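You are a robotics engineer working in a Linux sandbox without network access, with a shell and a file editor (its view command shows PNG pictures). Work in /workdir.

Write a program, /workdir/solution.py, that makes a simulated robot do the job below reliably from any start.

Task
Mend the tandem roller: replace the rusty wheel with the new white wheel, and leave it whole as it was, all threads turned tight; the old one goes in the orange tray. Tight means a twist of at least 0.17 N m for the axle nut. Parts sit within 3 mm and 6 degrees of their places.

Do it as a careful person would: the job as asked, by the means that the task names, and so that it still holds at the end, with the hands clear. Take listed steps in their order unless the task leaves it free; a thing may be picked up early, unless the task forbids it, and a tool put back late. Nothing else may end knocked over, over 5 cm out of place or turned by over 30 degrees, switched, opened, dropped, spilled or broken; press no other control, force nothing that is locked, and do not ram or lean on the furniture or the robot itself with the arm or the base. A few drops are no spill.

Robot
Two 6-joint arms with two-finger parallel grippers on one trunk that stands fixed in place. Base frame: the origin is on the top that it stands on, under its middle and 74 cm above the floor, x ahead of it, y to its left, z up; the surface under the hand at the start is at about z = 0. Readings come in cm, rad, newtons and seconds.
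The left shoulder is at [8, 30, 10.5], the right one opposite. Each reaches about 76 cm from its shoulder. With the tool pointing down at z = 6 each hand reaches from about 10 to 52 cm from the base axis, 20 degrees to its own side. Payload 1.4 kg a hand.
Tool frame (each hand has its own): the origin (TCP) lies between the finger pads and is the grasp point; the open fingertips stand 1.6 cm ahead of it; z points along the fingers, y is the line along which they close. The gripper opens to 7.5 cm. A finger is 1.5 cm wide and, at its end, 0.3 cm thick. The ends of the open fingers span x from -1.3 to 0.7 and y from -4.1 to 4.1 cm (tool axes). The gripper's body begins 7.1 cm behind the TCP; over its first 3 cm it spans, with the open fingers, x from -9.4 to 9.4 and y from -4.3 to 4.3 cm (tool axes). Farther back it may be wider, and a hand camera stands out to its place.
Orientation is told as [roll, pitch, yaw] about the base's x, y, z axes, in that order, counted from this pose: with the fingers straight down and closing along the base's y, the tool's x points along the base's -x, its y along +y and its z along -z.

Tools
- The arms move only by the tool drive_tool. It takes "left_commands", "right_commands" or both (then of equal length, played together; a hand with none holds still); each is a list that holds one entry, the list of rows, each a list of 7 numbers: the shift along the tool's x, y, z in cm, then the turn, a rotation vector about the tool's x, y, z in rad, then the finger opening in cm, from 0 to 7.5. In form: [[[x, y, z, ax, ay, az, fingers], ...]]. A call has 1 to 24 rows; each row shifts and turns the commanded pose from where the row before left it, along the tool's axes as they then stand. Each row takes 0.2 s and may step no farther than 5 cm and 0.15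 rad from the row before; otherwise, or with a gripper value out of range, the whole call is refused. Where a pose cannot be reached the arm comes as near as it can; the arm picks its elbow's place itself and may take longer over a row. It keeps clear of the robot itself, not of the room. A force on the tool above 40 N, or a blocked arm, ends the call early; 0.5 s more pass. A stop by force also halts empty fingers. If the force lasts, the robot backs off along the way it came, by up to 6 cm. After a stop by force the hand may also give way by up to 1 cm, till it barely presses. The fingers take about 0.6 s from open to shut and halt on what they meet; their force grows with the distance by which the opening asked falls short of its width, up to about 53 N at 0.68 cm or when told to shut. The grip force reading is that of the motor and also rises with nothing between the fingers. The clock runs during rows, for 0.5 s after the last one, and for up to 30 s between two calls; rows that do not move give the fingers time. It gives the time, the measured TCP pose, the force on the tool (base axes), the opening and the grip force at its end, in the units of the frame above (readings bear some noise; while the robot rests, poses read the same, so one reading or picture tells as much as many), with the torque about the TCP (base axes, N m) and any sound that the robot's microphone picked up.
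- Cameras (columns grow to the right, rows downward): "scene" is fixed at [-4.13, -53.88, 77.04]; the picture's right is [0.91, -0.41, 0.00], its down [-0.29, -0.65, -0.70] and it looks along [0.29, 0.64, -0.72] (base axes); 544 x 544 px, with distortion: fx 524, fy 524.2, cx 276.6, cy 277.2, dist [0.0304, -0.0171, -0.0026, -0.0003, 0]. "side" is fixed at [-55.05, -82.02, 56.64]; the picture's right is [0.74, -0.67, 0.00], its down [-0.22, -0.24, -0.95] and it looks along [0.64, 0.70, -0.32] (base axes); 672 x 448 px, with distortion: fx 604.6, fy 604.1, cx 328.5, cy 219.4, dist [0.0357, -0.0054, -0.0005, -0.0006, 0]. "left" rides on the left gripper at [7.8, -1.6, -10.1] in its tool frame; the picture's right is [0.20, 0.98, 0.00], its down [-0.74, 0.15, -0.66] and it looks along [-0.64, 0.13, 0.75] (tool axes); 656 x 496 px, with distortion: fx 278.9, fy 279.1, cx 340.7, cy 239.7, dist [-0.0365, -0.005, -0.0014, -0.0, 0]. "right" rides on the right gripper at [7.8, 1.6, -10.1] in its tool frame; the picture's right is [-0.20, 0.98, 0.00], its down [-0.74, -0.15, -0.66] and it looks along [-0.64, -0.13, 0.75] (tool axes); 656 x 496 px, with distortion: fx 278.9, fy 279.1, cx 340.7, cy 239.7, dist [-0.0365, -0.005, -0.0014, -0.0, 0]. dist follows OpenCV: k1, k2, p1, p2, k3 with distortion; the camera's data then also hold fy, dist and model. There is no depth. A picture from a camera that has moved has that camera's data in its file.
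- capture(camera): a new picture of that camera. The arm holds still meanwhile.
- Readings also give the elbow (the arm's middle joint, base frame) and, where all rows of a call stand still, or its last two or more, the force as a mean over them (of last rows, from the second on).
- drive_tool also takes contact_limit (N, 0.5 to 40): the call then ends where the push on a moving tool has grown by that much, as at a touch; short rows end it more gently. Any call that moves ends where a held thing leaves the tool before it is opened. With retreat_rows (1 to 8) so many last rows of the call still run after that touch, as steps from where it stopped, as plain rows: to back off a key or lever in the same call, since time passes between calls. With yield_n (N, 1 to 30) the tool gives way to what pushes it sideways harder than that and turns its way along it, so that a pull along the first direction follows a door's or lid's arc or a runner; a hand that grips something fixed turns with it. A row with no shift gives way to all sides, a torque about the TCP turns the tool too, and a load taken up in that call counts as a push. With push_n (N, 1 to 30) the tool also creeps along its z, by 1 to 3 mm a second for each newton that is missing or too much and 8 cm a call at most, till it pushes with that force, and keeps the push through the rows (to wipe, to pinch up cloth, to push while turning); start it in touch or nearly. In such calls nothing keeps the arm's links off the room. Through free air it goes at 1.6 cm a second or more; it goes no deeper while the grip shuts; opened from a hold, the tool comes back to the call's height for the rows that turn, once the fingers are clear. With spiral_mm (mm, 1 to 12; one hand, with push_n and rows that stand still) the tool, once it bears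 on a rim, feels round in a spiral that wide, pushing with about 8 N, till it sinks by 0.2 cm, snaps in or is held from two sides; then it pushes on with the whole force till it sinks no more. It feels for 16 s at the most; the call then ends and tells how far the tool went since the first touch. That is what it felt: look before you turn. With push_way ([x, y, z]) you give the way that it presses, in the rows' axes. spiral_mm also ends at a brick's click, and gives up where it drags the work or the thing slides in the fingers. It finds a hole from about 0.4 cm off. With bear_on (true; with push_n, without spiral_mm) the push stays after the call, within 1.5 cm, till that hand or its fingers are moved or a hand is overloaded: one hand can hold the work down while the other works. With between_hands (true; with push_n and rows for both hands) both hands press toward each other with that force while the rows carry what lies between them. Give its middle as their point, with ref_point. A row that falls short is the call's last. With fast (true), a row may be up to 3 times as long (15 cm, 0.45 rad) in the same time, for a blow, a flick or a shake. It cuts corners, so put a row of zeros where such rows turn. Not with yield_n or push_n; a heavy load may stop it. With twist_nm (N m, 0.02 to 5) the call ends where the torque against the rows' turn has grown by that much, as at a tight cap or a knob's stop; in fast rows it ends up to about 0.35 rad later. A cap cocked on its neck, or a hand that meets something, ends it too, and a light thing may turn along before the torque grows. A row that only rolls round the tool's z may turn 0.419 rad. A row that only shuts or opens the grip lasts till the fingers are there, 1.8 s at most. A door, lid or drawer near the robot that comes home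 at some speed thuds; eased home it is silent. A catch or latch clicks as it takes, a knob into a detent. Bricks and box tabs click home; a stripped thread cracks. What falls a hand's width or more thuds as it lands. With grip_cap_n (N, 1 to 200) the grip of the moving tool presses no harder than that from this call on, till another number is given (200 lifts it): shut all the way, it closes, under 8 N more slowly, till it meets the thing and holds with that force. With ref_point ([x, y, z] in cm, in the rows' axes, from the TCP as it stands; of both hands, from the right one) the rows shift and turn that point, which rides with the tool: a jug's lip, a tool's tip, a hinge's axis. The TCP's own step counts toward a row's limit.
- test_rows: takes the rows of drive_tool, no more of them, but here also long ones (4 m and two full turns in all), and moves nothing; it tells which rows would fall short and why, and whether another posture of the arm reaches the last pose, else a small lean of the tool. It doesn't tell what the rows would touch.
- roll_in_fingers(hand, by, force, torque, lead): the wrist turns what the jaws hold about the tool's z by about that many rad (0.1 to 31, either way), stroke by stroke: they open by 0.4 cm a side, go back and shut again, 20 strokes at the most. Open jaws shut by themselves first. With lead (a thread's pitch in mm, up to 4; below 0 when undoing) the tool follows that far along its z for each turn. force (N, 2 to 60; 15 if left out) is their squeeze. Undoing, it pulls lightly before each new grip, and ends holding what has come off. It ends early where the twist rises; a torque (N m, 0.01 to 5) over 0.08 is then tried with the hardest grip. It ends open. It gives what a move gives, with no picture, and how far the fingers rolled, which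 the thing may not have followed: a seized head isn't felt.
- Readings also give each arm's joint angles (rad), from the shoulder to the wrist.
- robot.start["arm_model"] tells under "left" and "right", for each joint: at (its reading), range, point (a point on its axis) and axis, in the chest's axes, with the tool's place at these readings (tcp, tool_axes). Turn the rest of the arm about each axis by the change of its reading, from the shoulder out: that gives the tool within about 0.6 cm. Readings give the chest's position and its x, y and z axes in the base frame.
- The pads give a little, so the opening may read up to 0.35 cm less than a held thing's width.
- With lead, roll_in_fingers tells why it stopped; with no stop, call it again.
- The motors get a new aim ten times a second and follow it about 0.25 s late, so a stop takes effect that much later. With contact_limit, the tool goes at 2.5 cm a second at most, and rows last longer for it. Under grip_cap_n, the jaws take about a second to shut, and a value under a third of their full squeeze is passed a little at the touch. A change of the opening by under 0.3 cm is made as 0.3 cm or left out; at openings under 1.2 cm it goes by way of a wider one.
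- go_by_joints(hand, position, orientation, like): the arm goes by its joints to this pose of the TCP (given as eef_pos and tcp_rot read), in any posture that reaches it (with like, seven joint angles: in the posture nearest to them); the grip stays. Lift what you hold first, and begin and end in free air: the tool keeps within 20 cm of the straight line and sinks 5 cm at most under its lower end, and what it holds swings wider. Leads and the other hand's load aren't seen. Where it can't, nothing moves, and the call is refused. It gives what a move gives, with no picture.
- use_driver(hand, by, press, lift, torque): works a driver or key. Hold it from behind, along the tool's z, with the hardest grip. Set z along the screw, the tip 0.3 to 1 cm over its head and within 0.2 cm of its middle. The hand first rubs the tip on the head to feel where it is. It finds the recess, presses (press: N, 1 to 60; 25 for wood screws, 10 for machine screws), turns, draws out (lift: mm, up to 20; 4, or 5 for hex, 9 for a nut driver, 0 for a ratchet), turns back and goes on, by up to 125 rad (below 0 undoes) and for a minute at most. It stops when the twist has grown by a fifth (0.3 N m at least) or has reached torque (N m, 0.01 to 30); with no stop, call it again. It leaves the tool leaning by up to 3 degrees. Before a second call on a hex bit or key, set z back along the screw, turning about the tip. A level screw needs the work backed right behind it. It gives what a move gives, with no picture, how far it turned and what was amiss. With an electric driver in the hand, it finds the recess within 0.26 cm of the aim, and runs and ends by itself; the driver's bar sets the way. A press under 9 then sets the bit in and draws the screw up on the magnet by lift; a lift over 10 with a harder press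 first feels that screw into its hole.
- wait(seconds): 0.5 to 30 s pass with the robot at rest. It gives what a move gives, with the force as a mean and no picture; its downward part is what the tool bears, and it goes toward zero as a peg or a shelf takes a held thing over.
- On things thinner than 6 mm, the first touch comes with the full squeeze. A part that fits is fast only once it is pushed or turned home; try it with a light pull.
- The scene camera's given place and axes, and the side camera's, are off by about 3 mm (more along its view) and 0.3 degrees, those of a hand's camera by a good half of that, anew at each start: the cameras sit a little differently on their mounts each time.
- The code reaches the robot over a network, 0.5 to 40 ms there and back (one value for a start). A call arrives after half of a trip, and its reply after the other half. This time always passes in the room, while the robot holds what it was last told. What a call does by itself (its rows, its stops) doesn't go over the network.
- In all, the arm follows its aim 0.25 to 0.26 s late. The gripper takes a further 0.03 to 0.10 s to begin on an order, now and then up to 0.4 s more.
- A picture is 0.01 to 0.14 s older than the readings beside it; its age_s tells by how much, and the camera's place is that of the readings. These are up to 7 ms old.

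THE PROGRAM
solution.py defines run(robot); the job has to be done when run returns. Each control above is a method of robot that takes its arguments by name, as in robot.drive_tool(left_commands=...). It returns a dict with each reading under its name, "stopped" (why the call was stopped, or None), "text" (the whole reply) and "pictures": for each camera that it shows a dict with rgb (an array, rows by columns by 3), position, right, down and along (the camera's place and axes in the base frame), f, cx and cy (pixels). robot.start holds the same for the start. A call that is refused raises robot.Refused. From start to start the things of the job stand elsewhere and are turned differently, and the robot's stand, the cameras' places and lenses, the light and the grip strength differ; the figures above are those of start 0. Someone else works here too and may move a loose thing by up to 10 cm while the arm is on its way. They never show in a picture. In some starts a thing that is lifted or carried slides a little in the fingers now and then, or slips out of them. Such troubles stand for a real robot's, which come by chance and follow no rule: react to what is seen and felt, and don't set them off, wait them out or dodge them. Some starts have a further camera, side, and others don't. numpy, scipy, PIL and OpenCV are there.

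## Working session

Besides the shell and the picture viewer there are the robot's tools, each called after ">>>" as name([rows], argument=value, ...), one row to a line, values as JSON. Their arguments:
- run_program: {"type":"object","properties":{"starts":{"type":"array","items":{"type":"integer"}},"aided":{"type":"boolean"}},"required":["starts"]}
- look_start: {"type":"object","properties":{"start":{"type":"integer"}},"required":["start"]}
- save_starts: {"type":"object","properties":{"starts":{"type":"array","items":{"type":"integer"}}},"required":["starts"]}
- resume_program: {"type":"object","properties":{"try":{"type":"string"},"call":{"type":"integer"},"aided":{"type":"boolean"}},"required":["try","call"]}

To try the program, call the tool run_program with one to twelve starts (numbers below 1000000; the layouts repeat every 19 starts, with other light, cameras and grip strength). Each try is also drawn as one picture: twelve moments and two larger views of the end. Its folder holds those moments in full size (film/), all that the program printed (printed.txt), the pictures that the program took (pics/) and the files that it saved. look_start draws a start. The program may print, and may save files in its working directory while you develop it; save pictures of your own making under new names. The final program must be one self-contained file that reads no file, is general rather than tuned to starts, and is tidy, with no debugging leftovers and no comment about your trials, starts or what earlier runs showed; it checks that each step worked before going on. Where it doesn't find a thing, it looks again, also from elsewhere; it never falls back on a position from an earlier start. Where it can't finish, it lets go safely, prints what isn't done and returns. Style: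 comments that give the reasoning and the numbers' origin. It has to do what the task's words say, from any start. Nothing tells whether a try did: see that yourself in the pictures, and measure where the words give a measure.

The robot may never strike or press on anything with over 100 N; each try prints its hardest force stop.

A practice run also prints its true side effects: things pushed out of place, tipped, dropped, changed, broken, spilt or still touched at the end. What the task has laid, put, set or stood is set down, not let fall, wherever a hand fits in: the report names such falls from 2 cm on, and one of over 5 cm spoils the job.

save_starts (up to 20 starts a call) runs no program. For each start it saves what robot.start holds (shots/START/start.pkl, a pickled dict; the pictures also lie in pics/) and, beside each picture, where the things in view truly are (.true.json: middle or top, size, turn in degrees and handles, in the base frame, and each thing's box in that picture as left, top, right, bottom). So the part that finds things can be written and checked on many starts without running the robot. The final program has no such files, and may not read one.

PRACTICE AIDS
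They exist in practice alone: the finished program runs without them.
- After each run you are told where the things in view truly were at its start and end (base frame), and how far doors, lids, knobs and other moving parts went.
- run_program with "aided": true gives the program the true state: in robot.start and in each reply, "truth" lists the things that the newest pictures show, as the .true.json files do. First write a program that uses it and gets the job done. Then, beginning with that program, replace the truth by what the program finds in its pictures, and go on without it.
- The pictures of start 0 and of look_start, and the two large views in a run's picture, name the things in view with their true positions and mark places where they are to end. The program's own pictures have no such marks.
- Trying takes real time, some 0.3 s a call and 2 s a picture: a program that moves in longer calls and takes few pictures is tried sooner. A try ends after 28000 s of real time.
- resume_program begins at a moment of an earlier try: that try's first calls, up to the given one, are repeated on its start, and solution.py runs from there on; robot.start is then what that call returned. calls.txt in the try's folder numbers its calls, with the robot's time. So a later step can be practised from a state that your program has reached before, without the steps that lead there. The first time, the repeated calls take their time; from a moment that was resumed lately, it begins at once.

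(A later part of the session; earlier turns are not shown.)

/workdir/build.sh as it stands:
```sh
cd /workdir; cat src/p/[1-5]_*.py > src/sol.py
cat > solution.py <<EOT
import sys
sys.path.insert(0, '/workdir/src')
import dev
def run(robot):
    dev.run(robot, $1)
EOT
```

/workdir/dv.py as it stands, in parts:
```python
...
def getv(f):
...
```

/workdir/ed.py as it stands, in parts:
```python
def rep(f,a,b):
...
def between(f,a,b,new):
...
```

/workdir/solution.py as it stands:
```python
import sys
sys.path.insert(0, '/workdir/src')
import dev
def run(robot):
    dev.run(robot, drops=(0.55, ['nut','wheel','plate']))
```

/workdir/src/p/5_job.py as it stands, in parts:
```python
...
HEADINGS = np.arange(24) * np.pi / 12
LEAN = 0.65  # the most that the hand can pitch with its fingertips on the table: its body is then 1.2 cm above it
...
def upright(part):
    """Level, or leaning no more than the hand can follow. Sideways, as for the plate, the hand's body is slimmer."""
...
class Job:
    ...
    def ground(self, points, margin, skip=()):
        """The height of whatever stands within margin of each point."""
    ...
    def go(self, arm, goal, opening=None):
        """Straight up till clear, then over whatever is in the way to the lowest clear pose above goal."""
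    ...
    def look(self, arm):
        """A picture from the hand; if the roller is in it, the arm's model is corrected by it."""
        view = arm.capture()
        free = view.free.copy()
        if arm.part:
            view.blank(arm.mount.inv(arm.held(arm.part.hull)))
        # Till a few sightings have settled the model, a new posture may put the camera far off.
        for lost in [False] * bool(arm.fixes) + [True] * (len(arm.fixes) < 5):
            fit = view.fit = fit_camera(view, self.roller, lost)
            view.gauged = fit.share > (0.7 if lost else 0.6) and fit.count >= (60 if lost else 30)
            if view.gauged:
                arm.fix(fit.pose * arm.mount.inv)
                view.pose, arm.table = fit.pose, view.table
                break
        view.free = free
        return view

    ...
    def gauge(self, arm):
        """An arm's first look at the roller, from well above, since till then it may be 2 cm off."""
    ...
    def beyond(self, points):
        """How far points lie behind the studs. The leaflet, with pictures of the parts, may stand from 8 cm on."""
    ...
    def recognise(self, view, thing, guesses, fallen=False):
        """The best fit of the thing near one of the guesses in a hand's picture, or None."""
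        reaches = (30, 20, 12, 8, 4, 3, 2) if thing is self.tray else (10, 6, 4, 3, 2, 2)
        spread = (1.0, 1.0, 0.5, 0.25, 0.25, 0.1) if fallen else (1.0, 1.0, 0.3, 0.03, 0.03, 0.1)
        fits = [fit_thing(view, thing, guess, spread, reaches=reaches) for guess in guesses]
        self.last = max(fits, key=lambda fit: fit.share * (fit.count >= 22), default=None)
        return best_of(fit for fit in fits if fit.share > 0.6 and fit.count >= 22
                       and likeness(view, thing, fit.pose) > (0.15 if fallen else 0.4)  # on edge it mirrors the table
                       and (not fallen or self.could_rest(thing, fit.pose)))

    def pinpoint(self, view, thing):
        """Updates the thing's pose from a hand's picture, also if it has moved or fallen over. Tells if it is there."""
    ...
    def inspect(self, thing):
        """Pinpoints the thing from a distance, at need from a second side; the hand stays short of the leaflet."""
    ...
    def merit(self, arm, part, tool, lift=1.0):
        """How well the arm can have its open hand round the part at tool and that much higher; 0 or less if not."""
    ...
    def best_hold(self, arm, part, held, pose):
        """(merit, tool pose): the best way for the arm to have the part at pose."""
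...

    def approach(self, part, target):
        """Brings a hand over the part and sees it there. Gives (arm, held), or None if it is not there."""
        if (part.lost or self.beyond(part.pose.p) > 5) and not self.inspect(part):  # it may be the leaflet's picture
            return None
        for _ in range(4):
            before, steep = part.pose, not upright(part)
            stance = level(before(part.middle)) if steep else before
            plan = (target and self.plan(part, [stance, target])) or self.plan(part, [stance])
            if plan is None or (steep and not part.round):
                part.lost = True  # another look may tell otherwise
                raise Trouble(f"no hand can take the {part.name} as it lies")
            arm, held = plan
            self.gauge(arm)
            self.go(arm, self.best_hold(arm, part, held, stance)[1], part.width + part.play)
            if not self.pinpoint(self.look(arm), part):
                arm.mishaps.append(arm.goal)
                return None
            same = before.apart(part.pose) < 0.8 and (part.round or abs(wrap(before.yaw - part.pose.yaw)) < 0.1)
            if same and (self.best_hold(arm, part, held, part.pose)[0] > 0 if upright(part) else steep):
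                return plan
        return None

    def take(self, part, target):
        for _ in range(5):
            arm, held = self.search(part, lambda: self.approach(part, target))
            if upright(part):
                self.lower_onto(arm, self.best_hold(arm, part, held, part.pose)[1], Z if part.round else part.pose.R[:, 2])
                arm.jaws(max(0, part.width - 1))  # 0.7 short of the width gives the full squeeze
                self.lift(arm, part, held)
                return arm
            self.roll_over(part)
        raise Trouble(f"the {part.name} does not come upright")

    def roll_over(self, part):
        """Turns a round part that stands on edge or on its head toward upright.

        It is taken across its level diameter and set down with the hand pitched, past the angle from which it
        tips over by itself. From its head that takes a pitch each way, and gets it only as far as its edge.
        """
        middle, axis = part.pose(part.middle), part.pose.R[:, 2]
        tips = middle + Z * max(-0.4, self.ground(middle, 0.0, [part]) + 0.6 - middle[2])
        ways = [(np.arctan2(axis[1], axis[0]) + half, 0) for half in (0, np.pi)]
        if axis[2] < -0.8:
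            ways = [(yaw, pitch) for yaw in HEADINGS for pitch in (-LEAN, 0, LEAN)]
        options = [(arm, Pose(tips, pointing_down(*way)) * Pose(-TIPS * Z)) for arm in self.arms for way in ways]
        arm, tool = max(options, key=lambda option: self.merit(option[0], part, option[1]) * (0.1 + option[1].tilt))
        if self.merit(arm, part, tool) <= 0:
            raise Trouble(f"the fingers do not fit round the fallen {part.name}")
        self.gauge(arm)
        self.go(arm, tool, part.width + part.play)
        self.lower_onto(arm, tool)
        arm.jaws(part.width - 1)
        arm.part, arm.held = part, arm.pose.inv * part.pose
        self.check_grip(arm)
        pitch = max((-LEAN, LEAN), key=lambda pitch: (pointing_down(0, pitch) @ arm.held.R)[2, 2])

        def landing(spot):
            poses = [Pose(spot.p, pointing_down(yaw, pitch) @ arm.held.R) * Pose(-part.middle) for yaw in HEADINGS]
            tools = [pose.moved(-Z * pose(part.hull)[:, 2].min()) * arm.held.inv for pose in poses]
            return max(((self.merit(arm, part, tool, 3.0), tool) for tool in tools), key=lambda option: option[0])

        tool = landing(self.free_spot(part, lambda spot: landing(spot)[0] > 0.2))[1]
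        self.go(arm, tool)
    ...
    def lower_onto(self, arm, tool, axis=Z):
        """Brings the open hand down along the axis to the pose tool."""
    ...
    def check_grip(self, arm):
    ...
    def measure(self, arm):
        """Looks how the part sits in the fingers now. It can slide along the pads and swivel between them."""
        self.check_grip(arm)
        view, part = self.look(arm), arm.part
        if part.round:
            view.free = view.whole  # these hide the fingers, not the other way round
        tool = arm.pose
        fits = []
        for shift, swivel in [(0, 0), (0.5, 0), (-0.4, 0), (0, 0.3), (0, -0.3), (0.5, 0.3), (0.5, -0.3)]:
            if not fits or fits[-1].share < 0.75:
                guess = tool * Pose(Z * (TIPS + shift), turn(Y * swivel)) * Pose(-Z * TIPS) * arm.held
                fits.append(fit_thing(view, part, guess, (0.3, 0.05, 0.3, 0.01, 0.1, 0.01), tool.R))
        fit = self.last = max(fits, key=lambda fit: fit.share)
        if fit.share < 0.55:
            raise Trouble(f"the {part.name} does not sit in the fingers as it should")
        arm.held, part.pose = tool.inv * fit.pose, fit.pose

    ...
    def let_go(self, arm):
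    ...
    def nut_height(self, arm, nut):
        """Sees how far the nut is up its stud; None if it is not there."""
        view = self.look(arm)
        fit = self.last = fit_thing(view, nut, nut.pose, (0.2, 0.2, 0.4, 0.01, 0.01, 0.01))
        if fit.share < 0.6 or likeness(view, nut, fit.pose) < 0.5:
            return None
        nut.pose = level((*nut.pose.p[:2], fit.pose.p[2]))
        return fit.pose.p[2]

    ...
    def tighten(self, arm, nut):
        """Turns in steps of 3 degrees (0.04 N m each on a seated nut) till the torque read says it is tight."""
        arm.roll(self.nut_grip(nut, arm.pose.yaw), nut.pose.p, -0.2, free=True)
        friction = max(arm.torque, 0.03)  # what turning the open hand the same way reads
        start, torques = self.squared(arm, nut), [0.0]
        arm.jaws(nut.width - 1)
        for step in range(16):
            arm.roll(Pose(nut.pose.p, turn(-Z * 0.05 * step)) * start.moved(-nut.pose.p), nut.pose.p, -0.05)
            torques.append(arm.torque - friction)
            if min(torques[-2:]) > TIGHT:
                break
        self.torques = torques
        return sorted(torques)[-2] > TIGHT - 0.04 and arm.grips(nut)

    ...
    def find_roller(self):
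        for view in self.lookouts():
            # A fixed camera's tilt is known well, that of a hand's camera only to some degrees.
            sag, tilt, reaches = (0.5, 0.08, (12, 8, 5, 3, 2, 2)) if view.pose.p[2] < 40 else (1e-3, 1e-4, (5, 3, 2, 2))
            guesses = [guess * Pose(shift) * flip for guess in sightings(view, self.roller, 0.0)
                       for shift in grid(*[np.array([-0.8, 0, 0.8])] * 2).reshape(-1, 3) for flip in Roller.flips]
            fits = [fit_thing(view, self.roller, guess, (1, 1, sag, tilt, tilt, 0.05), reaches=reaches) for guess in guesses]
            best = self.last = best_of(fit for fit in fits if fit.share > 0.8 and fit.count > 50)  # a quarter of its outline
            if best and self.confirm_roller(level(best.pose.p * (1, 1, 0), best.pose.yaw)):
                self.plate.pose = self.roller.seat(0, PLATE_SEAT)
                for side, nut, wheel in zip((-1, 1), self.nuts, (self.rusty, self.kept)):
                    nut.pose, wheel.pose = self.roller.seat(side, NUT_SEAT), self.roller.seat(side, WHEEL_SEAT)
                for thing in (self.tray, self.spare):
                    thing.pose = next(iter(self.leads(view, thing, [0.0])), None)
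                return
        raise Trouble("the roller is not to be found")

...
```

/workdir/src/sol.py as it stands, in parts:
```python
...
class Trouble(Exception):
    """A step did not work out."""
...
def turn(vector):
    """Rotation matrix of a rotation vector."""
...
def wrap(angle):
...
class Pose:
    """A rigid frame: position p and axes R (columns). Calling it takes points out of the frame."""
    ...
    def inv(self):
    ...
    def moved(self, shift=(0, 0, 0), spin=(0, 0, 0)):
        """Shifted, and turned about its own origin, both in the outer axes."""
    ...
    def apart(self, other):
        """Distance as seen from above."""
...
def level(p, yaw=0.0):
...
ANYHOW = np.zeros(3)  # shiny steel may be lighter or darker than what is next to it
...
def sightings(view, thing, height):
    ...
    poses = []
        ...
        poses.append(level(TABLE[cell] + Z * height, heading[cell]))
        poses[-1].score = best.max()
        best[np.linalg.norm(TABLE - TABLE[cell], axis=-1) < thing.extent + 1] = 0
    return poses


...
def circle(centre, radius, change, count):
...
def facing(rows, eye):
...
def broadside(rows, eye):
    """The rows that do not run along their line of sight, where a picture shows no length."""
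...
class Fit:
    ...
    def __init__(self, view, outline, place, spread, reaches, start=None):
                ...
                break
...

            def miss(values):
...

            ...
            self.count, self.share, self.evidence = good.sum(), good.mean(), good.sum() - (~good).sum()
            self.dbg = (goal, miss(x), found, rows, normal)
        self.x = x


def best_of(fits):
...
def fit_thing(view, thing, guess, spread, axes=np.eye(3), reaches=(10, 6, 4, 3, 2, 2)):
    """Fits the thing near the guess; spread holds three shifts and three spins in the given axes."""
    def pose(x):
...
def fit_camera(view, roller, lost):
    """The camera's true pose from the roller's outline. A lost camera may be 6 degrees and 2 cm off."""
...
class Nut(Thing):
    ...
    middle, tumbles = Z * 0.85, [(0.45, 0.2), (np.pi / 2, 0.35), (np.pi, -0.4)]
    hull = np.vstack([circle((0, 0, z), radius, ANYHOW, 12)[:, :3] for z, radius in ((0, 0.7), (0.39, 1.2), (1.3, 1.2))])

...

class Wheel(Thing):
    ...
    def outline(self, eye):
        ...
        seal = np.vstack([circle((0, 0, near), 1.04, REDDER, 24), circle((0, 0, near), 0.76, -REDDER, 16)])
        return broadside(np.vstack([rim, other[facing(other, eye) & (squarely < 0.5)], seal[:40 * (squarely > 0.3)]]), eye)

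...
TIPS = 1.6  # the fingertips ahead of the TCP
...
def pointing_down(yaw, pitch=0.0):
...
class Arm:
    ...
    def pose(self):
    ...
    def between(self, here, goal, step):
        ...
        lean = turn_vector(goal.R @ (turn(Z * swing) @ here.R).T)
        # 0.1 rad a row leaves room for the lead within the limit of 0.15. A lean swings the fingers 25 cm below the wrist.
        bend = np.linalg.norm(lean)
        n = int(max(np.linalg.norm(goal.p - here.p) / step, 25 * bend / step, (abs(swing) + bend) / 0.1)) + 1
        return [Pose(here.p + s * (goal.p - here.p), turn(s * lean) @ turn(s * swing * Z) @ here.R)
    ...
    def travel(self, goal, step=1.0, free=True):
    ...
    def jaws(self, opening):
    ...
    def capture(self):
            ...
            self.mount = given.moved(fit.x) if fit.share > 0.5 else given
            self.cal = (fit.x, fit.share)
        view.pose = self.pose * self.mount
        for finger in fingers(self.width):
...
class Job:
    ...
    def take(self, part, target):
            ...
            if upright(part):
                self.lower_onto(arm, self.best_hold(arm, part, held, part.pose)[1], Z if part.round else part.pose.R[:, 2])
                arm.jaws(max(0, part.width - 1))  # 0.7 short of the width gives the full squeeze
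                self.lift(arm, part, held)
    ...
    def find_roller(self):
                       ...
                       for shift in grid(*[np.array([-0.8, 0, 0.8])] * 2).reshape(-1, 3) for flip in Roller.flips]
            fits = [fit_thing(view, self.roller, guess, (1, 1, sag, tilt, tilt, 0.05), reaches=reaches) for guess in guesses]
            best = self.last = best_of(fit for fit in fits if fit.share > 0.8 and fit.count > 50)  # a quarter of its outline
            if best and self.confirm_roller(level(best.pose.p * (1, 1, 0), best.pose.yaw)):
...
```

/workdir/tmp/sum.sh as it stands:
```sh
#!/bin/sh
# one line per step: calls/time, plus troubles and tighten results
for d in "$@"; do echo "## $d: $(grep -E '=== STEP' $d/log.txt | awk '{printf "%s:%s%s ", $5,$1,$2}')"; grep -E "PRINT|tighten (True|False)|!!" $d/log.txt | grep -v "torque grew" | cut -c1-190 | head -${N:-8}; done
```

View /workdir/tmp/pl.png

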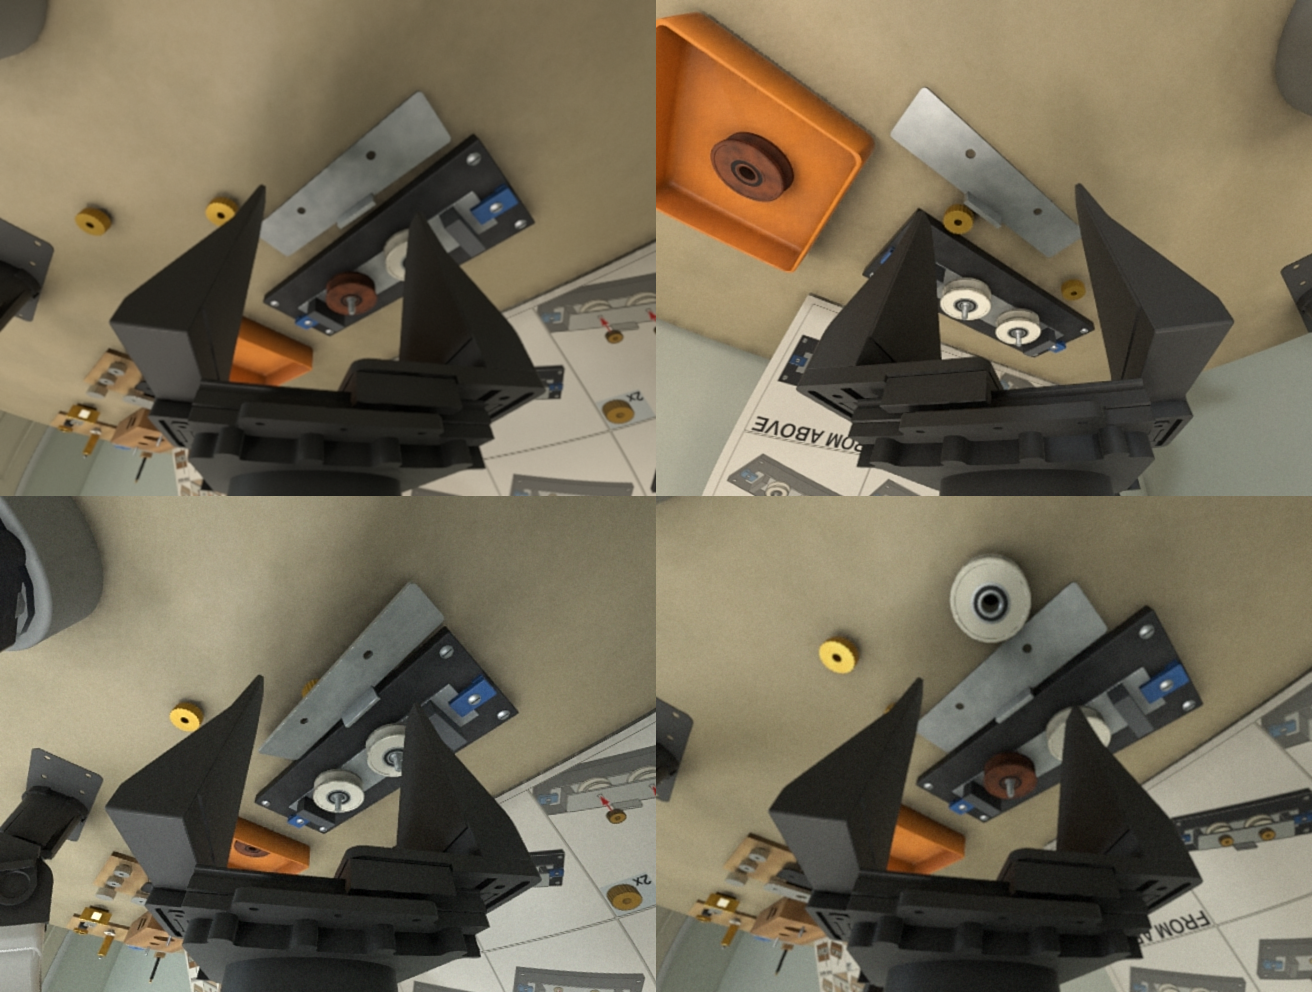

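```bash
cd /workdir && cat ed.py && cat > tmp/e1.py <<'E'
import sys; sys.path.insert(0,'/workdir')
from ed import *
between(5,'    def approach(self, part, target):','    def take(self, part, target):','''    def approach(self, part, target):
        """Brings a hand over the part and sees it there. Gives (arm, held), or None if it is not there."""
        doubtful = part.lost or self.beyond(part.pose.p) > 5  # it may be the leaflet's picture
        for _ in range(5):
            if doubtful and not self.inspect(part):
                return None
            before, steep = part.pose, not upright(part)
            stance = level(before(part.middle)) if steep else before
            plan = (target and self.plan(part, [stance, target])) or self.plan(part, [stance])
            if plan is None or (steep and not part.round):
                part.lost = True
                if doubtful:  # so it has just been seen
                    self.pull_clear(part)
                doubtful = True
                continue
            (arm, held), doubtful = plan, False
            self.gauge(arm)
            self.go(arm, self.best_hold(arm, part, held, stance)[1], part.width + part.play)
            if not self.pinpoint(self.look(arm), part):
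                arm.mishaps.append(arm.goal)
                return None
            same = before.apart(part.pose) < 0.8 and (part.round or abs(wrap(before.yaw - part.pose.yaw)) < 0.1)
            if same and (self.best_hold(arm, part, held, part.pose)[0] > 0 if upright(part) else steep):
                return plan
        return None

    def pinch(self, part, tips, ways):
        """Closes a hand on the part, with the fingertips at tips and at the best of the (yaw, pitch) ways."""
        options = [(arm, Pose(tips, pointing_down(*way)) * Pose(-TIPS * Z)) for arm in self.arms for way in ways]
        arm, tool = max(options, key=lambda option: self.merit(option[0], part, option[1]) * (0.1 + option[1].tilt))
        if self.merit(arm, part, tool) <= 0:
            raise Trouble(f"the fingers do not fit round the {part.name} as it lies")
        self.gauge(arm)
        self.go(arm, tool, part.width + part.play)
        self.look(arm)
        self.lower_onto(arm, tool)
        arm.jaws(max(0, part.width - 1))
        arm.part, arm.held = part, arm.pose.inv * part.pose
        self.check_grip(arm)
        return arm

    def pull_clear(self, part):
        """Slides a hemmed-in part toward the open table by its top 0.3 cm, which stand above the base and the nuts."""
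        crest = part.pose((*part.tips[:2], part.solids[-1].top))
        yaws = HEADINGS if part.round else part.pose.yaw + np.array([-0.5, 0.5]) * np.pi
        shift = min((turn(Z * yaw) @ X * 2.5 for yaw in HEADINGS),
                    key=lambda shift: self.ground(part.pose(part.hull) + shift, 1.5, [part]).sum())
        arm = self.pinch(part, crest - 0.3 * Z, [(yaw, 0) for yaw in yaws])
        arm.travel(arm.pose.moved(shift), 0.4, free=False)
        self.let_go(arm)

''')
between(5,'        options = [(arm, Pose(tips, pointing_down(*way)) * Pose(-TIPS * Z)) for arm in self.arms for way in ways]\n        arm, tool = max(options, key=lambda option: self.merit(option[0], part, option[1]) * (0.1 + option[1].tilt))\n        if self.merit(arm, part, tool) <= 0:\n            raise Trouble(f"the fingers do not fit round the fallen','        pitch = max((-LEAN, LEAN)','''        arm = self.pinch(part, tips, ways)
''')
# development-only lines are marked and stripped from the final file
rep(2,"        poses[-1].score = best.max()\n","        poses[-1].score = best.max()  # DEV\n")
rep(2,"            self.dbg = (goal, miss(x), found, rows, normal)\n","            self.dbg = (goal, miss(x), found, rows, normal)  # DEV\n")
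rep(4,"            self.cal = (fit.x, fit.share)\n","            self.cal = (fit.x, fit.share)  # DEV\n")
rep(5,'''            fit = view.fit = fit_camera(view, self.roller, lost)
            view.gauged = fit.share > (0.7 if lost else 0.6) and fit.count >= (60 if lost else 30)
            if view.gauged:
''','''            fit = fit_camera(view, self.roller, lost)
            view.fit, view.gauged = fit, False  # DEV
            if fit.share > (0.7 if lost else 0.6) and fit.count >= (60 if lost else 30):
                view.gauged = True  # DEV
''')
rep(5,"        self.last = max(fits, key=lambda fit: fit.share * (fit.count >= 22), default=None)\n","        self.last = max(fits, key=lambda fit: fit.share * (fit.count >= 22), default=None)  # DEV\n")
rep(5,"        fit = self.last = max(fits, key=lambda fit: fit.share)\n","        fit = max(fits, key=lambda fit: fit.share)\n        self.last = fit  # DEV\n")
rep(5,"        fit = self.last = fit_thing(view, nut, nut.pose, (0.2, 0.2, 0.4, 0.01, 0.01, 0.01))\n","        fit = fit_thing(view, nut, nut.pose, (0.2, 0.2, 0.4, 0.01, 0.01, 0.01))\n        self.last = fit  # DEV\n")
rep(5,"        self.torques = torques\n","        self.torques = torques  # DEV\n")
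rep(5,"            best = self.last = best_of(fit for fit in fits if fit.share > 0.8 and fit.count > 50)  # a quarter of its outline\n","            best = best_of(fit for fit in fits if fit.share > 0.8 and fit.count > 50)  # a quarter of its outline\n            self.last = best  # DEV\n")
E
python tmp/e1.py && sh build.sh "" && cat > final.sh <<'E'
cd /workdir; cat src/p/[1-5]_*.py | grep -v '# DEV$' > solution.py
E
grep -n "def roll_over" -A32 src/p/5_job.py; awk 'length>120{print FILENAME": "FNR": "length}' src/p/*.py; for s in 209 212 214 215; do grep -nE "DROP |STEP|PRINT" runs/035_start$s/log.txt | cut -c1-130 | tail -12 | head -8; echo; done
```

```text
def rep(f,a,b):
    import glob
    p=glob.glob('/workdir/src/p/%s_*.py'%f)[0] if len(str(f))==1 else f
    s=open(p).read(); assert s.count(a)==1,(f,s.count(a),a); open(p,'w').write(s.replace(a,b))
def between(f,a,b,new):
    import glob
    p=glob.glob('/workdir/src/p/%s_*.py'%f)[0] if len(str(f))==1 else f
    s=open(p).read(); assert s.count(a)==1,(f,s.count(a),a); i=s.index(a); j=s.index(b,i+1) if b else len(s); open(p,'w').write(s[:i]+new+s[j:])
370:    def roll_over(self, part):
371-        """Turns a round part that stands on edge or on its head toward upright.
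372-
373-        It is taken across its level diameter and set down with the hand pitched, past the angle from which it
374-        tips over by itself. From its head that takes a pitch each way, and gets it only as far as its edge.
375-        """
376-        middle, axis = part.pose(part.middle), part.pose.R[:, 2]
377-        tips = middle + Z * max(-0.4, self.ground(middle, 0.0, [part]) + 0.6 - middle[2])
378-        ways = [(np.arctan2(axis[1], axis[0]) + half, 0) for half in (0, np.pi)]
379-        if axis[2] < -0.8:
380-            ways = [(yaw, pitch) for yaw in HEADINGS for pitch in (-LEAN, 0, LEAN)]
381-        arm = self.pinch(part, tips, ways)
382-        pitch = max((-LEAN, LEAN), key=lambda pitch: (pointing_down(0, pitch) @ arm.held.R)[2, 2])
383-
384-        def landing(spot):
385-            poses = [Pose(spot.p, pointing_down(yaw, pitch) @ arm.held.R) * Pose(-part.middle) for yaw in HEADINGS]
386-            tools = [pose.moved(-Z * pose(part.hull)[:, 2].min()) * arm.held.inv for pose in poses]
387-            return max(((self.merit(arm, part, tool, 3.0), tool) for tool in tools), key=lambda option: option[0])
388-
389-        tool = landing(self.free_spot(part, lambda spot: landing(spot)[0] > 0.2))[1]
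390-        self.go(arm, tool)
391-        arm.travel(tool.moved(-0.1 * Z), 0.5, free=False)
392-        self.let_go(arm)
393-        part.lost = True
394-
395-    def lower_onto(self, arm, tool, axis=Z):
396-        """Brings the open hand down along the axis to the pose tool."""
397-        over = tool.moved(axis / axis[2] * (arm.pose.p[2] - tool.p[2]))
398-        if arm.pose.apart(over) > 0.25 or abs(wrap(arm.pose.yaw - tool.yaw)) > 0.1:
399-            arm.travel(over)
400-        arm.travel(tool, 0.7)
401-        if arm.pose.p[2] > tool.p[2] + 0.7 or arm.settle(tool, within=(0.2, 0.12, 0.025, 0.05), tries=6) > 3:
402-            raise Trouble("the fingers met something on their way down")
src/p/3_things.py: 78: 121
src/p/3_things.py: 106: 123
src/p/4_arm.py: 211: 123
src/p/5_job.py: 363: 123
src/p/5_job.py: 713: 125
158:[136 296s] PRINT Trouble: DROPPED.
187:[159 327s] DROP axle nut [ -9.56 -10.42   2.69]
189:[162 331s] PRINT Trouble: DROPPED.
269:[232 432s] === STEP 4 lift the side plate off real 777s
288:[248 451s] DROP side plate [-4.54  2.82  4.48]
290:[251 455s] PRINT Trouble: DROPPED.
299:[256 461s] PRINT Trouble: no hand can take the side plate as it lies.
307:[260 470s] PRINT Trouble: no hand can take the side plate as it lies.

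215:[176 352s] DROP rusty wheel [ 0.06 -9.56  4.8 ]
217:[179 356s] PRINT Trouble: DROPPED.
252:[203 384s] === STEP 7 put the new wheel on real 669s
282:[232 415s] === STEP 8 put the side plate back real 732s
293:[242 431s] DROP side plate [-11.41  -8.68   1.76]
295:[245 435s] PRINT Trouble: DROPPED.
304:[253 449s] PRINT Trouble: no hand can take the side plate as it lies.
311:[257 453s] PRINT Trouble: no hand can take the side plate as it lies.

317:[268 506s] DROP rusty wheel [ -0.08 -20.34   3.84]
319:[271 510s] PRINT Trouble: DROPPED.
331:[278 519s] === STEP 7 put the new wheel on real 893s
369:[309 550s] === STEP 8 put the side plate back real 948s
381:[318 560s] DROP side plate [-8.02  4.    3.29]
383:[321 563s] PRINT Trouble: DROPPED.
392:[326 569s] PRINT Trouble: no hand can take the side plate as it lies.
400:[330 578s] PRINT Trouble: no hand can take the side plate as it lies.

161:[145 311s] PRINT Trouble: DROPPED.
188:[165 339s] DROP axle nut [-15.1    3.88   3.71]
190:[168 342s] PRINT Trouble: DROPPED.
267:[235 438s] === STEP 4 lift the side plate off real 745s
286:[250 455s] DROP side plate [-3.8   1.24  5.02]
288:[253 459s] PRINT Trouble: DROPPED.
296:[258 465s] PRINT Trouble: no hand can take the side plate as it lies.
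304:[262 470s] PRINT Trouble: no hand can take the side plate as it lies.
```

```bash
cd /workdir && N=40 sh tmp/sum.sh runs/035_start213 runs/035_start216 | cut -c1-200
```

```text
## runs/035_start213: 0:[20s] 1:[65s] 2:[65s] 3:[84163s] 4:[158312s] 5:[182347s] 6:[186352s] 7:[210386s] 8:[260444s] 9:[285466s] 10:[358632s] 
[41 106s] PRINT Trouble: DROPPED.
[46 112s] PRINT Trouble: no hand can take the axle nut as it lies.
[127 278s] PRINT Trouble: DROPPED.
[149 302s] PRINT Trouble: DROPPED.
[175 330s] PRINT Trouble: DROPPED.
[203 380s] PRINT Trouble: DROPPED.
[227 407s] PRINT Trouble: DROPPED.
[295 481s] PRINT Trouble: DROPPED.
[356 629s] tighten True [0.   0.33 0.37]
[369 644s] PRINT Trouble: DROPPED.
[399 688s] PRINT Trouble: the axle nut is not between the fingers.
[414 713s] PRINT Trouble: the fingers met something on their way down.
[432 738s] PRINT Trouble: DROPPED.
[535 970s] tighten True [0.   0.12 0.15 0.17 0.27 0.35]
[538 976s] PRINT done
## runs/035_start216: 0:[20s] 1:[77s] 2:[77s] 3:[195324s] 4:[259457s] 5:[280477s] 6:[281477s] 7:[364580s] 8:[426650s] 9:[523796s] 10:[610969s] 
[58 126s] PRINT Trouble: DROPPED.
[83 161s] PRINT Trouble: the axle nut is not between the fingers.
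[116 208s] PRINT Trouble: DROPPED.
[298 502s] PRINT Trouble: DROPPED.
[318 526s] PRINT Trouble: DROPPED.
[377 598s] PRINT Trouble: DROPPED.
[395 618s] PRINT Trouble: DROPPED.
[436 664s] PRINT Trouble: DROPPED.
[455 704s] PRINT Trouble: the right hand is held down.
[488 749s] PRINT Trouble: DROPPED.
[534 811s] PRINT Trouble: DROPPED.
[608 966s] tighten True [0.   0.21 0.24 0.37 0.34]
[619 984s] !! ['stopped in row 15 (left hand): the held thing left the tool; the commanded pose is now the measured one']
[620 985s] PRINT Trouble: the left hand stopped in row 15 (left hand): the held thing left the tool; the commanded pose is now the measured one.
[654 1031s] PRINT Trouble: DROPPED.
[772 1253s] tighten True [0.   0.31 0.28]
[775 1260s] PRINT done
```

```bash
cd /workdir && awk -F'[][ ]' '$2>=425 && $2<=490' runs/035_start216/log.txt | cut -c1-230; echo; awk -F'[][ ]' '$2>=36 && $2<=66' runs/035_start213/log.txt | cut -c1-230
```

```text
[425 650s]    travel [-0.07 -3.48  7.35] -> [ 0.04 -3.51  7.14] yaw 75 tilt 0.3 w 6.25 g 0.1 F [-3.2, -3.8, -1.4] T 0.03
[426 650s] look right 132 0.99 corr [0.03 0.09 0.03] [ 0.2 -0.2  0. ] at [ 0.07 -3.42  7.17] yaw 75 tilt 0.6 w 6.25
[426 650s]    seen1 new white wheel 82 0.93 [-0.05 -3.65  1.62] tilt 0.7 yaw 74.7 1.0 true [ 0.  -3.6  1.6] tilt 0 yaw 54.0
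[426 650s] === STEP 8 put the side plate back real 1069s
[426 650s] go right [-17.76  -1.     2.14] 90 tilt 14
[428 653s] look right 60 0.91 corr [ 0.06 -0.14 -0.11] [-0.7 -0.2  0.2] at [-17.85  -1.16   4.37] yaw 90 tilt 13.3 w 2.25
[428 653s]    seen1 side plate 117 1.0 [-20.33  -0.6    0.1 ] tilt 0.1 yaw -0.3 0.99 true [-20.3  -0.7   0. ] tilt 0 yaw -90.0
[429 655s]    travel [-17.72  -1.     2.15] -> [-17.76  -1.07   2.08] yaw 90 tilt 13.9 w 2.25 g 0.2 F [-0.2, 0.6, 2.0] T 0.0
[430 656s]    jaws 0 [-17.73  -1.03   2.07] yaw 90 tilt 14.0 w 0.34 g 51.8 F [-1.3, -0.6, 4.3] T -0.01
[431 657s]    travel [-17.73  -1.03   3.22] -> [-17.6   -0.92   3.05] yaw 90 tilt 13.8 w 0.34 g 51.5 F [0.0, 1.2, -4.0] T -0.01
[432 657s] look right 46 1.0 corr [-0.15 -0.01 -0.05] [-0.1  0.1  0.3] at [-17.74  -0.93   3.  ] yaw 90 tilt 13.7 w 0.34
[432 657s]    held side plate 91 0.99 [-20.36  -0.53   1.04] tilt 0.4 yaw -0.1 [0.08 2.6  2.02] x [ 0.01 -0.01  0.   -0.   -0.01 -0.  ] true [-20.4  -0.5   0.9] tilt 0 yaw -90.0
[432 657s] go right [ 2.6  -0.42  5.28] 90 tilt 14
[433 659s] DROP side plate [-5.34 -0.35  4.56]
[436 664s]    jaws 0 [-2.84 -0.79  6.55] yaw 90 tilt 13.2 w 0.0 g 40.0 F [-1.7, -1.7, -0.3] T 0.0
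[436 664s] PRINT Trouble: DROPPED.
[436 664s] RECOVER right side plate
[438 665s]    jaws 2.18 [-2.86 -0.78  6.56] yaw 90 tilt 13.2 w 2.21 g 0.0 F [-0.3, 1.1, 0.4] T -0.02
[439 666s]    travel [-2.86 -0.78  9.06] -> [-2.87 -0.77  9.06] yaw 90 tilt 13.2 w 2.21 g 0.2 F [-1.4, -1.6, -2.6] T 0.03
[439 666s] go right [-7.4  -2.65  9.  ] 49 tilt 0
[441 670s] look right 94 0.67 corr [0.01 0.14 0.13] [ 0.6 -0.1 -0.5] at [-7.46 -2.55  9.31] yaw 48 tilt 0.8 w 7.5
[441 670s]    seen1 side plate 122 0.85 [-5.38 -0.33  1.31] tilt 1.0 yaw -0.0 0.99 true [-5.2 -0.3  1.2] tilt 0 yaw -90.0
[441 670s]    seen77 side plate 123 0.86 [-5.37 -0.33  1.3 ] tilt 1.0 yaw -0.0 0.99 true [-5.2 -0.3  1.2] tilt 0 yaw -90.0
[441 670s]    seen396 side plate 126 0.88 [-5.27 -0.36  1.1 ] tilt 3.1 yaw 0.5 0.99 true [-5.2 -0.3  1.2] tilt 0 yaw -90.0
[441 670s] go left [-2.76  0.07  3.35] -90 tilt 14
[441 670s] go right [  1.92 -30.46  12.21] 0 tilt 1
[445 687s] look left 31 0.62 corr [ 0.17  0.12 -0.11] [ 0.3 -0.2  0.4] at [-2.75  0.13  5.58] yaw -90 tilt 13.7 w 2.17
[445 687s]    seen1 side plate 113 0.94 [-5.25 -0.41  1.18] tilt 0.2 yaw -0.1 0.94 true [-5.2 -0.3  1.2] tilt 0 yaw -90.0
[445 687s] go right [-2.64 -0.41  3.28] 90 tilt 0
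[445 687s] go left [ 1.65 28.45 11.45] 0 tilt 1
[449 697s] look right 58 0.83 corr [-0.01 -0.07 -0.04] [-0.   0.1 -0.1] at [-2.8  -0.27  6.31] yaw 90 tilt 0.3 w 2.17
[449 697s]    seen1 side plate 108 0.93 [-5.28 -0.3   1.25] tilt 0.5 yaw -0.3 0.99 true [-5.2 -0.3  1.2] tilt 0 yaw -90.0
[450 699s]    travel [-2.67 -0.31  3.35] -> [-2.62 -0.36  3.58] yaw 90 tilt 0.3 w 2.17 g 0.1 F [-1.1, -0.5, 0.9] T 0.01
[451 700s]    settle 0.29 calls 1
[452 700s]    jaws 0 [-2.63 -0.31  3.35] yaw 90 tilt 0.4 w 0.34 g 52.0 F [2.0, 2.5, 3.7] T -0.03
[453 702s]    travel [-2.63 -0.31  6.53] -> [-2.51 -0.16  5.06] yaw 90 tilt 0.7 w 0.34 g 52.1 F [-6.8, -8.9, -10.1] T -0.03
[454 703s]    travel [-2.63 -0.31  6.83] -> [-2.57 -0.07  5.15] yaw 90 tilt 0.5 w 0.34 g 51.9 F [-3.8, -7.2, -13.9] T 0.06
[455 704s]    travel [-2.63 -0.31  7.13] -> [-2.54 -0.08  5.19] yaw 90 tilt 0.5 w 0.34 g 52.2 F [-6.0, -8.1, -15.9] T -0.01
[455 704s] PRINT Trouble: the right hand is held down.
[455 704s] RECOVER right side plate
[457 705s] overview scene
[458 705s] look right 34 1.0 corr [ 0.08 -0.01 -0.07] [-0.1  0.   0.1] at [-2.48 -0.02  4.96] yaw 90 tilt 0.7 w 0.34
[458 705s] spot side plate [-17.03  -0.05   0.  ]
[458 705s] go right [-14.42  -0.04   2.11] 90 tilt 0
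[459 707s]    travel [-2.48 -0.02  6.65] -> [-2.48 -0.02  4.99] yaw 90 tilt 1.8 w 0.34 g 51.9 F [-6.0, -9.0, -8.6] T -0.04
[460 708s]    travel [-2.48 -0.02  6.95] -> [-2.47  0.01  5.14] yaw 90 tilt 1.7 w 0.34 g 52.2 F [-6.6, -10.1, -15.5] T 0.01
[461 709s]    travel [-2.48 -0.02  7.25] -> [-2.46  0.02  5.2 ] yaw 90 tilt 1.7 w 0.34 g 52.3 F [-6.3, -10.2, -17.7] T -0.04
[462 711s]    travel [-2.46  0.02  3.33] -> [-2.49  0.11  4.12] yaw 90 tilt 1.2 w 0.34 g 51.9 F [4.4, 5.9, 4.5] T -0.03
[463 712s]    jaws 2.18 [-2.46  0.04  4.1 ] yaw 90 tilt 1.4 w 2.15 g 0.4 F [-0.7, 0.8, 0.1] T 0.01
[464 713s]    travel [-2.46  0.04  6.48] -> [-2.4   0.14  6.71] yaw 90 tilt 1.1 w 2.15 g 0.1 F [-5.3, -6.3, -1.4] T 0.0
[464 713s] go right [-7.16 -2.29  9.  ] 49 tilt 0
[466 716s] look right 93 0.67 corr [-0.25  0.17  0.06] [-0.   0.   0.3] at [-7.35 -2.13  9.02] yaw 50 tilt 0.1 w 7.46
[466 716s]    NOT1 side plate 20 0.14 [-5.16  0.05  2.13] tilt 0.5 yaw 2.7 0.51 true [-6.9  0.   0. ] tilt 19 yaw -90.0
[466 716s]    seen77 side plate 88 0.68 [-7.12  0.04  1.73] tilt 2.8 yaw -0.3 0.99 true [-6.9  0.   0. ] tilt 19 yaw -90.0
[466 716s]    seen396 side plate 116 0.87 [-6.67 -0.02  0.57] tilt 18.9 yaw -0.3 0.99 true [-6.9  0.   0. ] tilt 19 yaw -90.0
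[466 716s] go left [-4.82  0.42  3.24] -90 tilt 24
[466 716s] go right [  1.92 -30.46  12.21] 0 tilt 1
[471 734s] look left 13 0.41 NOFIX [0. 0. 0.] [0. 0. 0.] at [-5.02  0.32  6.51] yaw -91 tilt 22.9 w 2.17
[471 734s]    seen1 side plate 111 0.93 [-6.52 -0.03  0.56] tilt 19.7 yaw 0.2 0.98 true [-6.9  0.   0. ] tilt 19 yaw -90.0
[472 734s]    travel [-5.9   0.32  6.51] -> [-6.04  0.19  6.09] yaw -90 tilt 23.1 w 2.17 g 0.0 F [2.8, -3.9, 1.9] T -0.08
[473 736s]    travel [-4.75  0.32  3.3 ] -> [-5.18  0.76  3.01] yaw -90 tilt 22.9 w 2.17 g 0.1 F [-1.6, -0.3, 3.9] T 0.07
[479 741s]    settle 2.69 calls 6
[480 742s]    jaws 0 [-4.81  0.56  3.2 ] yaw -89 tilt 24.2 w 0.36 g 51.4 F [0.6, 0.1, 4.1] T 0.06
[481 743s]    travel [-4.81  0.56  5.79] -> [-4.86  0.74  5.24] yaw -90 tilt 23.1 w 0.34 g 52.0 F [-0.6, -1.3, -4.6] T -0.01
[482 744s]    travel [-4.81  0.56  6.09] -> [-5.09  0.8   5.21] yaw -90 tilt 22.6 w 0.34 g 52.2 F [1.2, -0.6, -4.8] T -0.04
[483 745s]    travel [-4.81  0.56  6.39] -> [-4.96  0.99  5.46] yaw -90 tilt 22.6 w 0.34 g 52.6 F [0.3, -0.3, -5.4] T -0.04
[484 745s] look left 0 0.0 NOFIX [0. 0. 0.] [0. 0. 0.] at [-4.96  0.99  5.46] yaw -90 tilt 22.6 w 0.34
[484 745s]    held side plate 86 0.92 [-6.79  0.36  2.73] tilt 19.2 yaw 0.7 [-0.19 -2.62  2.07] x [-0.04 -0.01 -0.01  0.   -0.01  0.  ] true [-7.3  0.2  1.9] tilt 19 yaw -90.0
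[484 745s] go left [2.62 0.67 5.26] -90 tilt 14
[485 746s] DROP side plate [-5.35  0.49  3.47]
[488 749s]    jaws 0 [-3.19  0.94  6.25] yaw -90 tilt 19.4 w 0.0 g 40.0 F [-0.2, 0.3, 0.6] T 0.05
[488 749s] PRINT Trouble: DROPPED.
[488 749s] RECOVER left side plate
[490 751s]    jaws 2.18 [-3.17  0.96  6.26] yaw -90 tilt 19.4 w 2.21 g 0.0 F [-0.7, -0.5, 0.5] T 0.02

[36 99s] overview scene
[37 99s] look left 71 1.0 corr [-0.03 -0.02  0.01] [0.1 0.1 0. ] at [-0.06  3.77  8.  ] yaw 92 tilt 0.3 w 2.28
[37 99s] spot axle nut [-8.93  3.17  0.  ]
[37 99s] go left [-8.86  3.1   2.01] -45 tilt 1
[38 103s] DROP axle nut [-5.7   3.41  3.7 ]
[41 106s]    jaws 1.4 [-5.63  3.41  5.68] yaw 6 tilt 0.3 w 1.38 g 0.0 F [0.5, -0.6, 1.8] T 0.02
[41 106s] PRINT Trouble: DROPPED.
[41 106s] RECOVER left axle nut
[43 108s]    jaws 3.8 [-5.61  3.47  5.7 ] yaw 7 tilt 0.3 w 3.78 g 0.1 F [0.1, 0.1, -0.4] T 0.02
[44 109s]    travel [-5.61  3.47  7.8 ] -> [-5.67  3.57  7.75] yaw 7 tilt 0.3 w 3.78 g 0.0 F [0.4, -0.5, -2.8] T -0.01
[44 109s] go left [-8.14  5.21  9.  ] -36 tilt 0
[46 112s] look left 60 0.91 corr [0.09 0.13 0.03] [ 0.3 -0.2  0.1] at [-8.06  5.38  9.09] yaw -36 tilt 0.5 w 7.48
[46 112s]    NOT1 axle nut 7 0.12 [-5.5   3.44  0.02] tilt 0.1 yaw 6.5 0.0 true [-3.8  3.4  0.9] tilt 90 yaw -90.0
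[46 112s]    NOT5 axle nut 29 0.5 [-3.53  3.32  1.37] tilt 0.1 yaw 0.0 1.0 true [-3.8  3.4  0.9] tilt 90 yaw -90.0
[46 112s]    seen125 axle nut 42 0.81 [-4.05  3.26  1.86] tilt 27.6 yaw 0.9 1.0 true [-3.8  3.4  0.9] tilt 90 yaw -90.0
[46 112s] PRINT Trouble: no hand can take the axle nut as it lies.
[46 112s] RECOVER left None
[48 116s]    jaws 7.5 [-8.02  5.43  9.08] yaw -36 tilt 0.6 w 7.48 g 0.0 F [0.3, 0.7, -1.2] T -0.03
[48 116s] go left [-6.39  4.87  9.  ] -34 tilt 0
[50 117s] look left 81 0.92 corr [-0.16 -0.15  0.05] [ 0.1  0.1 -0.4] at [-6.48  4.58  9.  ] yaw -35 tilt 0.3 w 7.48
[50 117s]    seen1 axle nut 40 0.66 [-3.93  3.25  1.6 ] tilt 27.3 yaw 0.8 1.0 true [-3.8  3.4  0.9] tilt 90 yaw -90.0
[50 117s]    NOT5 axle nut 24 0.43 [-3.45  3.41  1.49] tilt 0.1 yaw 0.9 1.0 true [-3.8  3.4  0.9] tilt 90 yaw -90.0
[50 117s]    seen125 axle nut 37 0.95 [-4.7   3.46  2.74] tilt 86.7 yaw 0.8 1.0 true [-3.8  3.4  0.9] tilt 90 yaw -90.0
[50 117s] go left [-3.7   3.4   4.42] 0 tilt 0
[52 122s] look left 116 0.9 corr [-0.03 -0.1   0.09] [-0.1 -0.  -0.1] at [-3.6   3.21  7.93] yaw 0 tilt 0.7 w 3.78
[52 122s]    seen1 axle nut 36 0.95 [-4.67  3.32  2.73] tilt 88.1 yaw 2.1 1.0 true [-3.8  3.4  0.9] tilt 90 yaw -90.0
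[53 122s] overview scene
[54 122s] look left 116 0.9 corr [ 0.   -0.01  0.  ] [ 0.  -0.   0.1] at [-3.6   3.2   7.94] yaw 0 tilt 0.7 w 3.78
[54 122s] spot axle nut [-8.93  3.17  0.  ]
[54 122s] go left [-3.71  3.37  4.41] 0 tilt 0
[56 124s] look left 113 0.88 corr [ 0.08 -0.02 -0.01] [ 0.  -0.3  0. ] at [-3.61  3.22  7.79] yaw 0 tilt 0.3 w 3.78
[56 124s]    seen1 axle nut 35 0.92 [-4.7   3.3   2.81] tilt 87.9 yaw 1.6 1.0 true [-3.8  3.4  0.9] tilt 90 yaw -90.0
[56 124s] go left [-3.71  3.36  3.72] 2 tilt 0
[58 127s]    travel [-3.71  3.36  3.72] -> [-3.83  3.4   3.68] yaw 2 tilt 0.1 w 3.78 g 0.0 F [0.0, -0.5, 2.2] T -0.03
[59 128s]    jaws 1.4 [-3.81  3.37  3.66] yaw 2 tilt 0.0 w 2.21 g 47.7 F [-1.7, 0.1, 2.6] T 0.01
[60 128s] overview scene
[61 128s] look left 107 0.88 corr [0.08 0.04 0.01] [0.1 0.  0.1] at [-3.74  3.42  3.67] yaw 2 tilt 0.1 w 2.21
[61 128s] spot axle nut [-8.93  3.17  0.  ]
[61 128s] go left [-8.91  3.94  2.07] -90 tilt 37
[62 130s]    travel [-3.74  3.42  6.73] -> [-3.58  3.41  6.7 ] yaw 2 tilt 0.2 w 2.21 g 47.7 F [0.2, -0.1, -3.0] T -0.05
[65 137s]    travel [-8.91  3.94  1.97] -> [-8.76  3.77  2.33] yaw -90 tilt 37.7 w 2.21 g 47.8 F [-0.1, -0.8, 5.4] T 0.07
[66 138s]    jaws 3.8 [-8.74  3.73  2.36] yaw -90 tilt 37.7 w 3.81 g 0.1 F [0.4, -1.0, 1.0] T -0.01
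```

```bash
cd /workdir && cat > tmp/e2.py <<'E'
import sys; sys.path.insert(0,'/workdir')
from ed import *
rep(5,'''        for _ in range(5):
            if doubtful and not self.inspect(part):''','''        for attempt in range(6):
            if doubtful and not self.inspect(part):''')
rep(5,'''                part.lost = True
                if doubtful:  # so it has just been seen
                    self.pull_clear(part)
                doubtful = True
                continue
''','''                if doubtful and attempt > 1:  # fresh looks have not told otherwise
                    self.pull_clear(part)
                part.lost = doubtful = True
                continue
''')
rep(5,'''                self.lower_onto(arm, self.best_hold(arm, part, held, part.pose)[1], Z if part.round else part.pose.R[:, 2])
''','''                tool = self.best_hold(arm, part, held, part.pose)[1]
                self.lower_onto(arm, tool, Z if part.round else part.pose.R[:, 2])
''')
rep(5,'''            fits = [fit_thing(view, self.roller, guess, (1, 1, sag, tilt, tilt, 0.05), reaches=reaches) for guess in guesses]
''','''            spread = (1, 1, sag, tilt, tilt, 0.05)
            fits = [fit_thing(view, self.roller, guess, spread, reaches=reaches) for guess in guesses]
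''')
rep(3,'''    hull = np.vstack([circle((0, 0, z), radius, ANYHOW, 12)[:, :3] for z, radius in ((0, 0.7), (0.39, 1.2), (1.3, 1.2))])''',
'''    hull = np.vstack([circle((0, 0, z), r, ANYHOW, 12)[:, :3] for z, r in ((0, 0.7), (0.39, 1.2), (1.3, 1.2))])''')
rep(3,'''        return broadside(np.vstack([rim, other[facing(other, eye) & (squarely < 0.5)], seal[:40 * (squarely > 0.3)]]), eye)''',
'''        other = other[facing(other, eye) & (squarely < 0.5)]
        return broadside(np.vstack([rim, other, seal[:40 * (squarely > 0.3)]]), eye)''')
rep(4,'''        # 0.1 rad a row leaves room for the lead within the limit of 0.15. A lean swings the fingers 25 cm below the wrist.
''','''        # 0.1 rad a row leaves room for the lead within the limit of 0.15.
        # A lean swings the fingers, which are 25 cm below the wrist.
''')
E
python tmp/e2.py; sh build.sh "drops=(0.8, ['plate'])"; awk 'length>120{print FILENAME": "FNR": "length}' src/p/*.py
cat > tmp/plan2.py <<'E'
import sys; sys.path.insert(0,'/workdir')
from dv import *
import sol
for f in ['runs/035_start209/v0272_left.pkl','runs/035_start212/v0269_right.pkl','runs/035_start214/v0342_left.pkl','runs/035_start215/v0274_left.pkl']:
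    v=getv(f); j=v.job; j.plate.lost=True; j.pinpoint(v,j.plate); part=j.plate
    crest = part.pose((*part.tips[:2], part.solids[-1].top))
    yaws = part.pose.yaw + np.array([-0.5, 0.5]) * np.pi
    shift = min((turn(Z * yaw) @ X * 2.5 for yaw in HEADINGS), key=lambda shift: j.ground(part.pose(part.hull) + shift, 1.5, [part]).sum())
    print(j.roller.pose.inv(crest),shift,[round(j.merit(a,part,Pose(crest-.3*Z,pointing_down(y))*Pose(-TIPS*Z)),2) for a in j.arms for y in yaws])
E
python tmp/plan2.py
```

```text
[-5.93  2.7   1.53] [-1.25  2.17  0.  ] [np.float64(0.3), -1.0, -1.0, np.float64(0.3)]
[-8.33 -8.75  1.56] [-2.17  1.25  0.  ] [np.float64(0.3), -1.0, -1.0, np.float64(0.3)]
[-4.58  4.23  1.89] [-2.5  0.   0. ] [np.float64(0.25), -1.0, -1.0, np.float64(0.25)]
[-4.9   1.26  1.63] [-1.77  1.77  0.  ] [np.float64(0.15), -1.0, -1.0, np.float64(0.25)]
```

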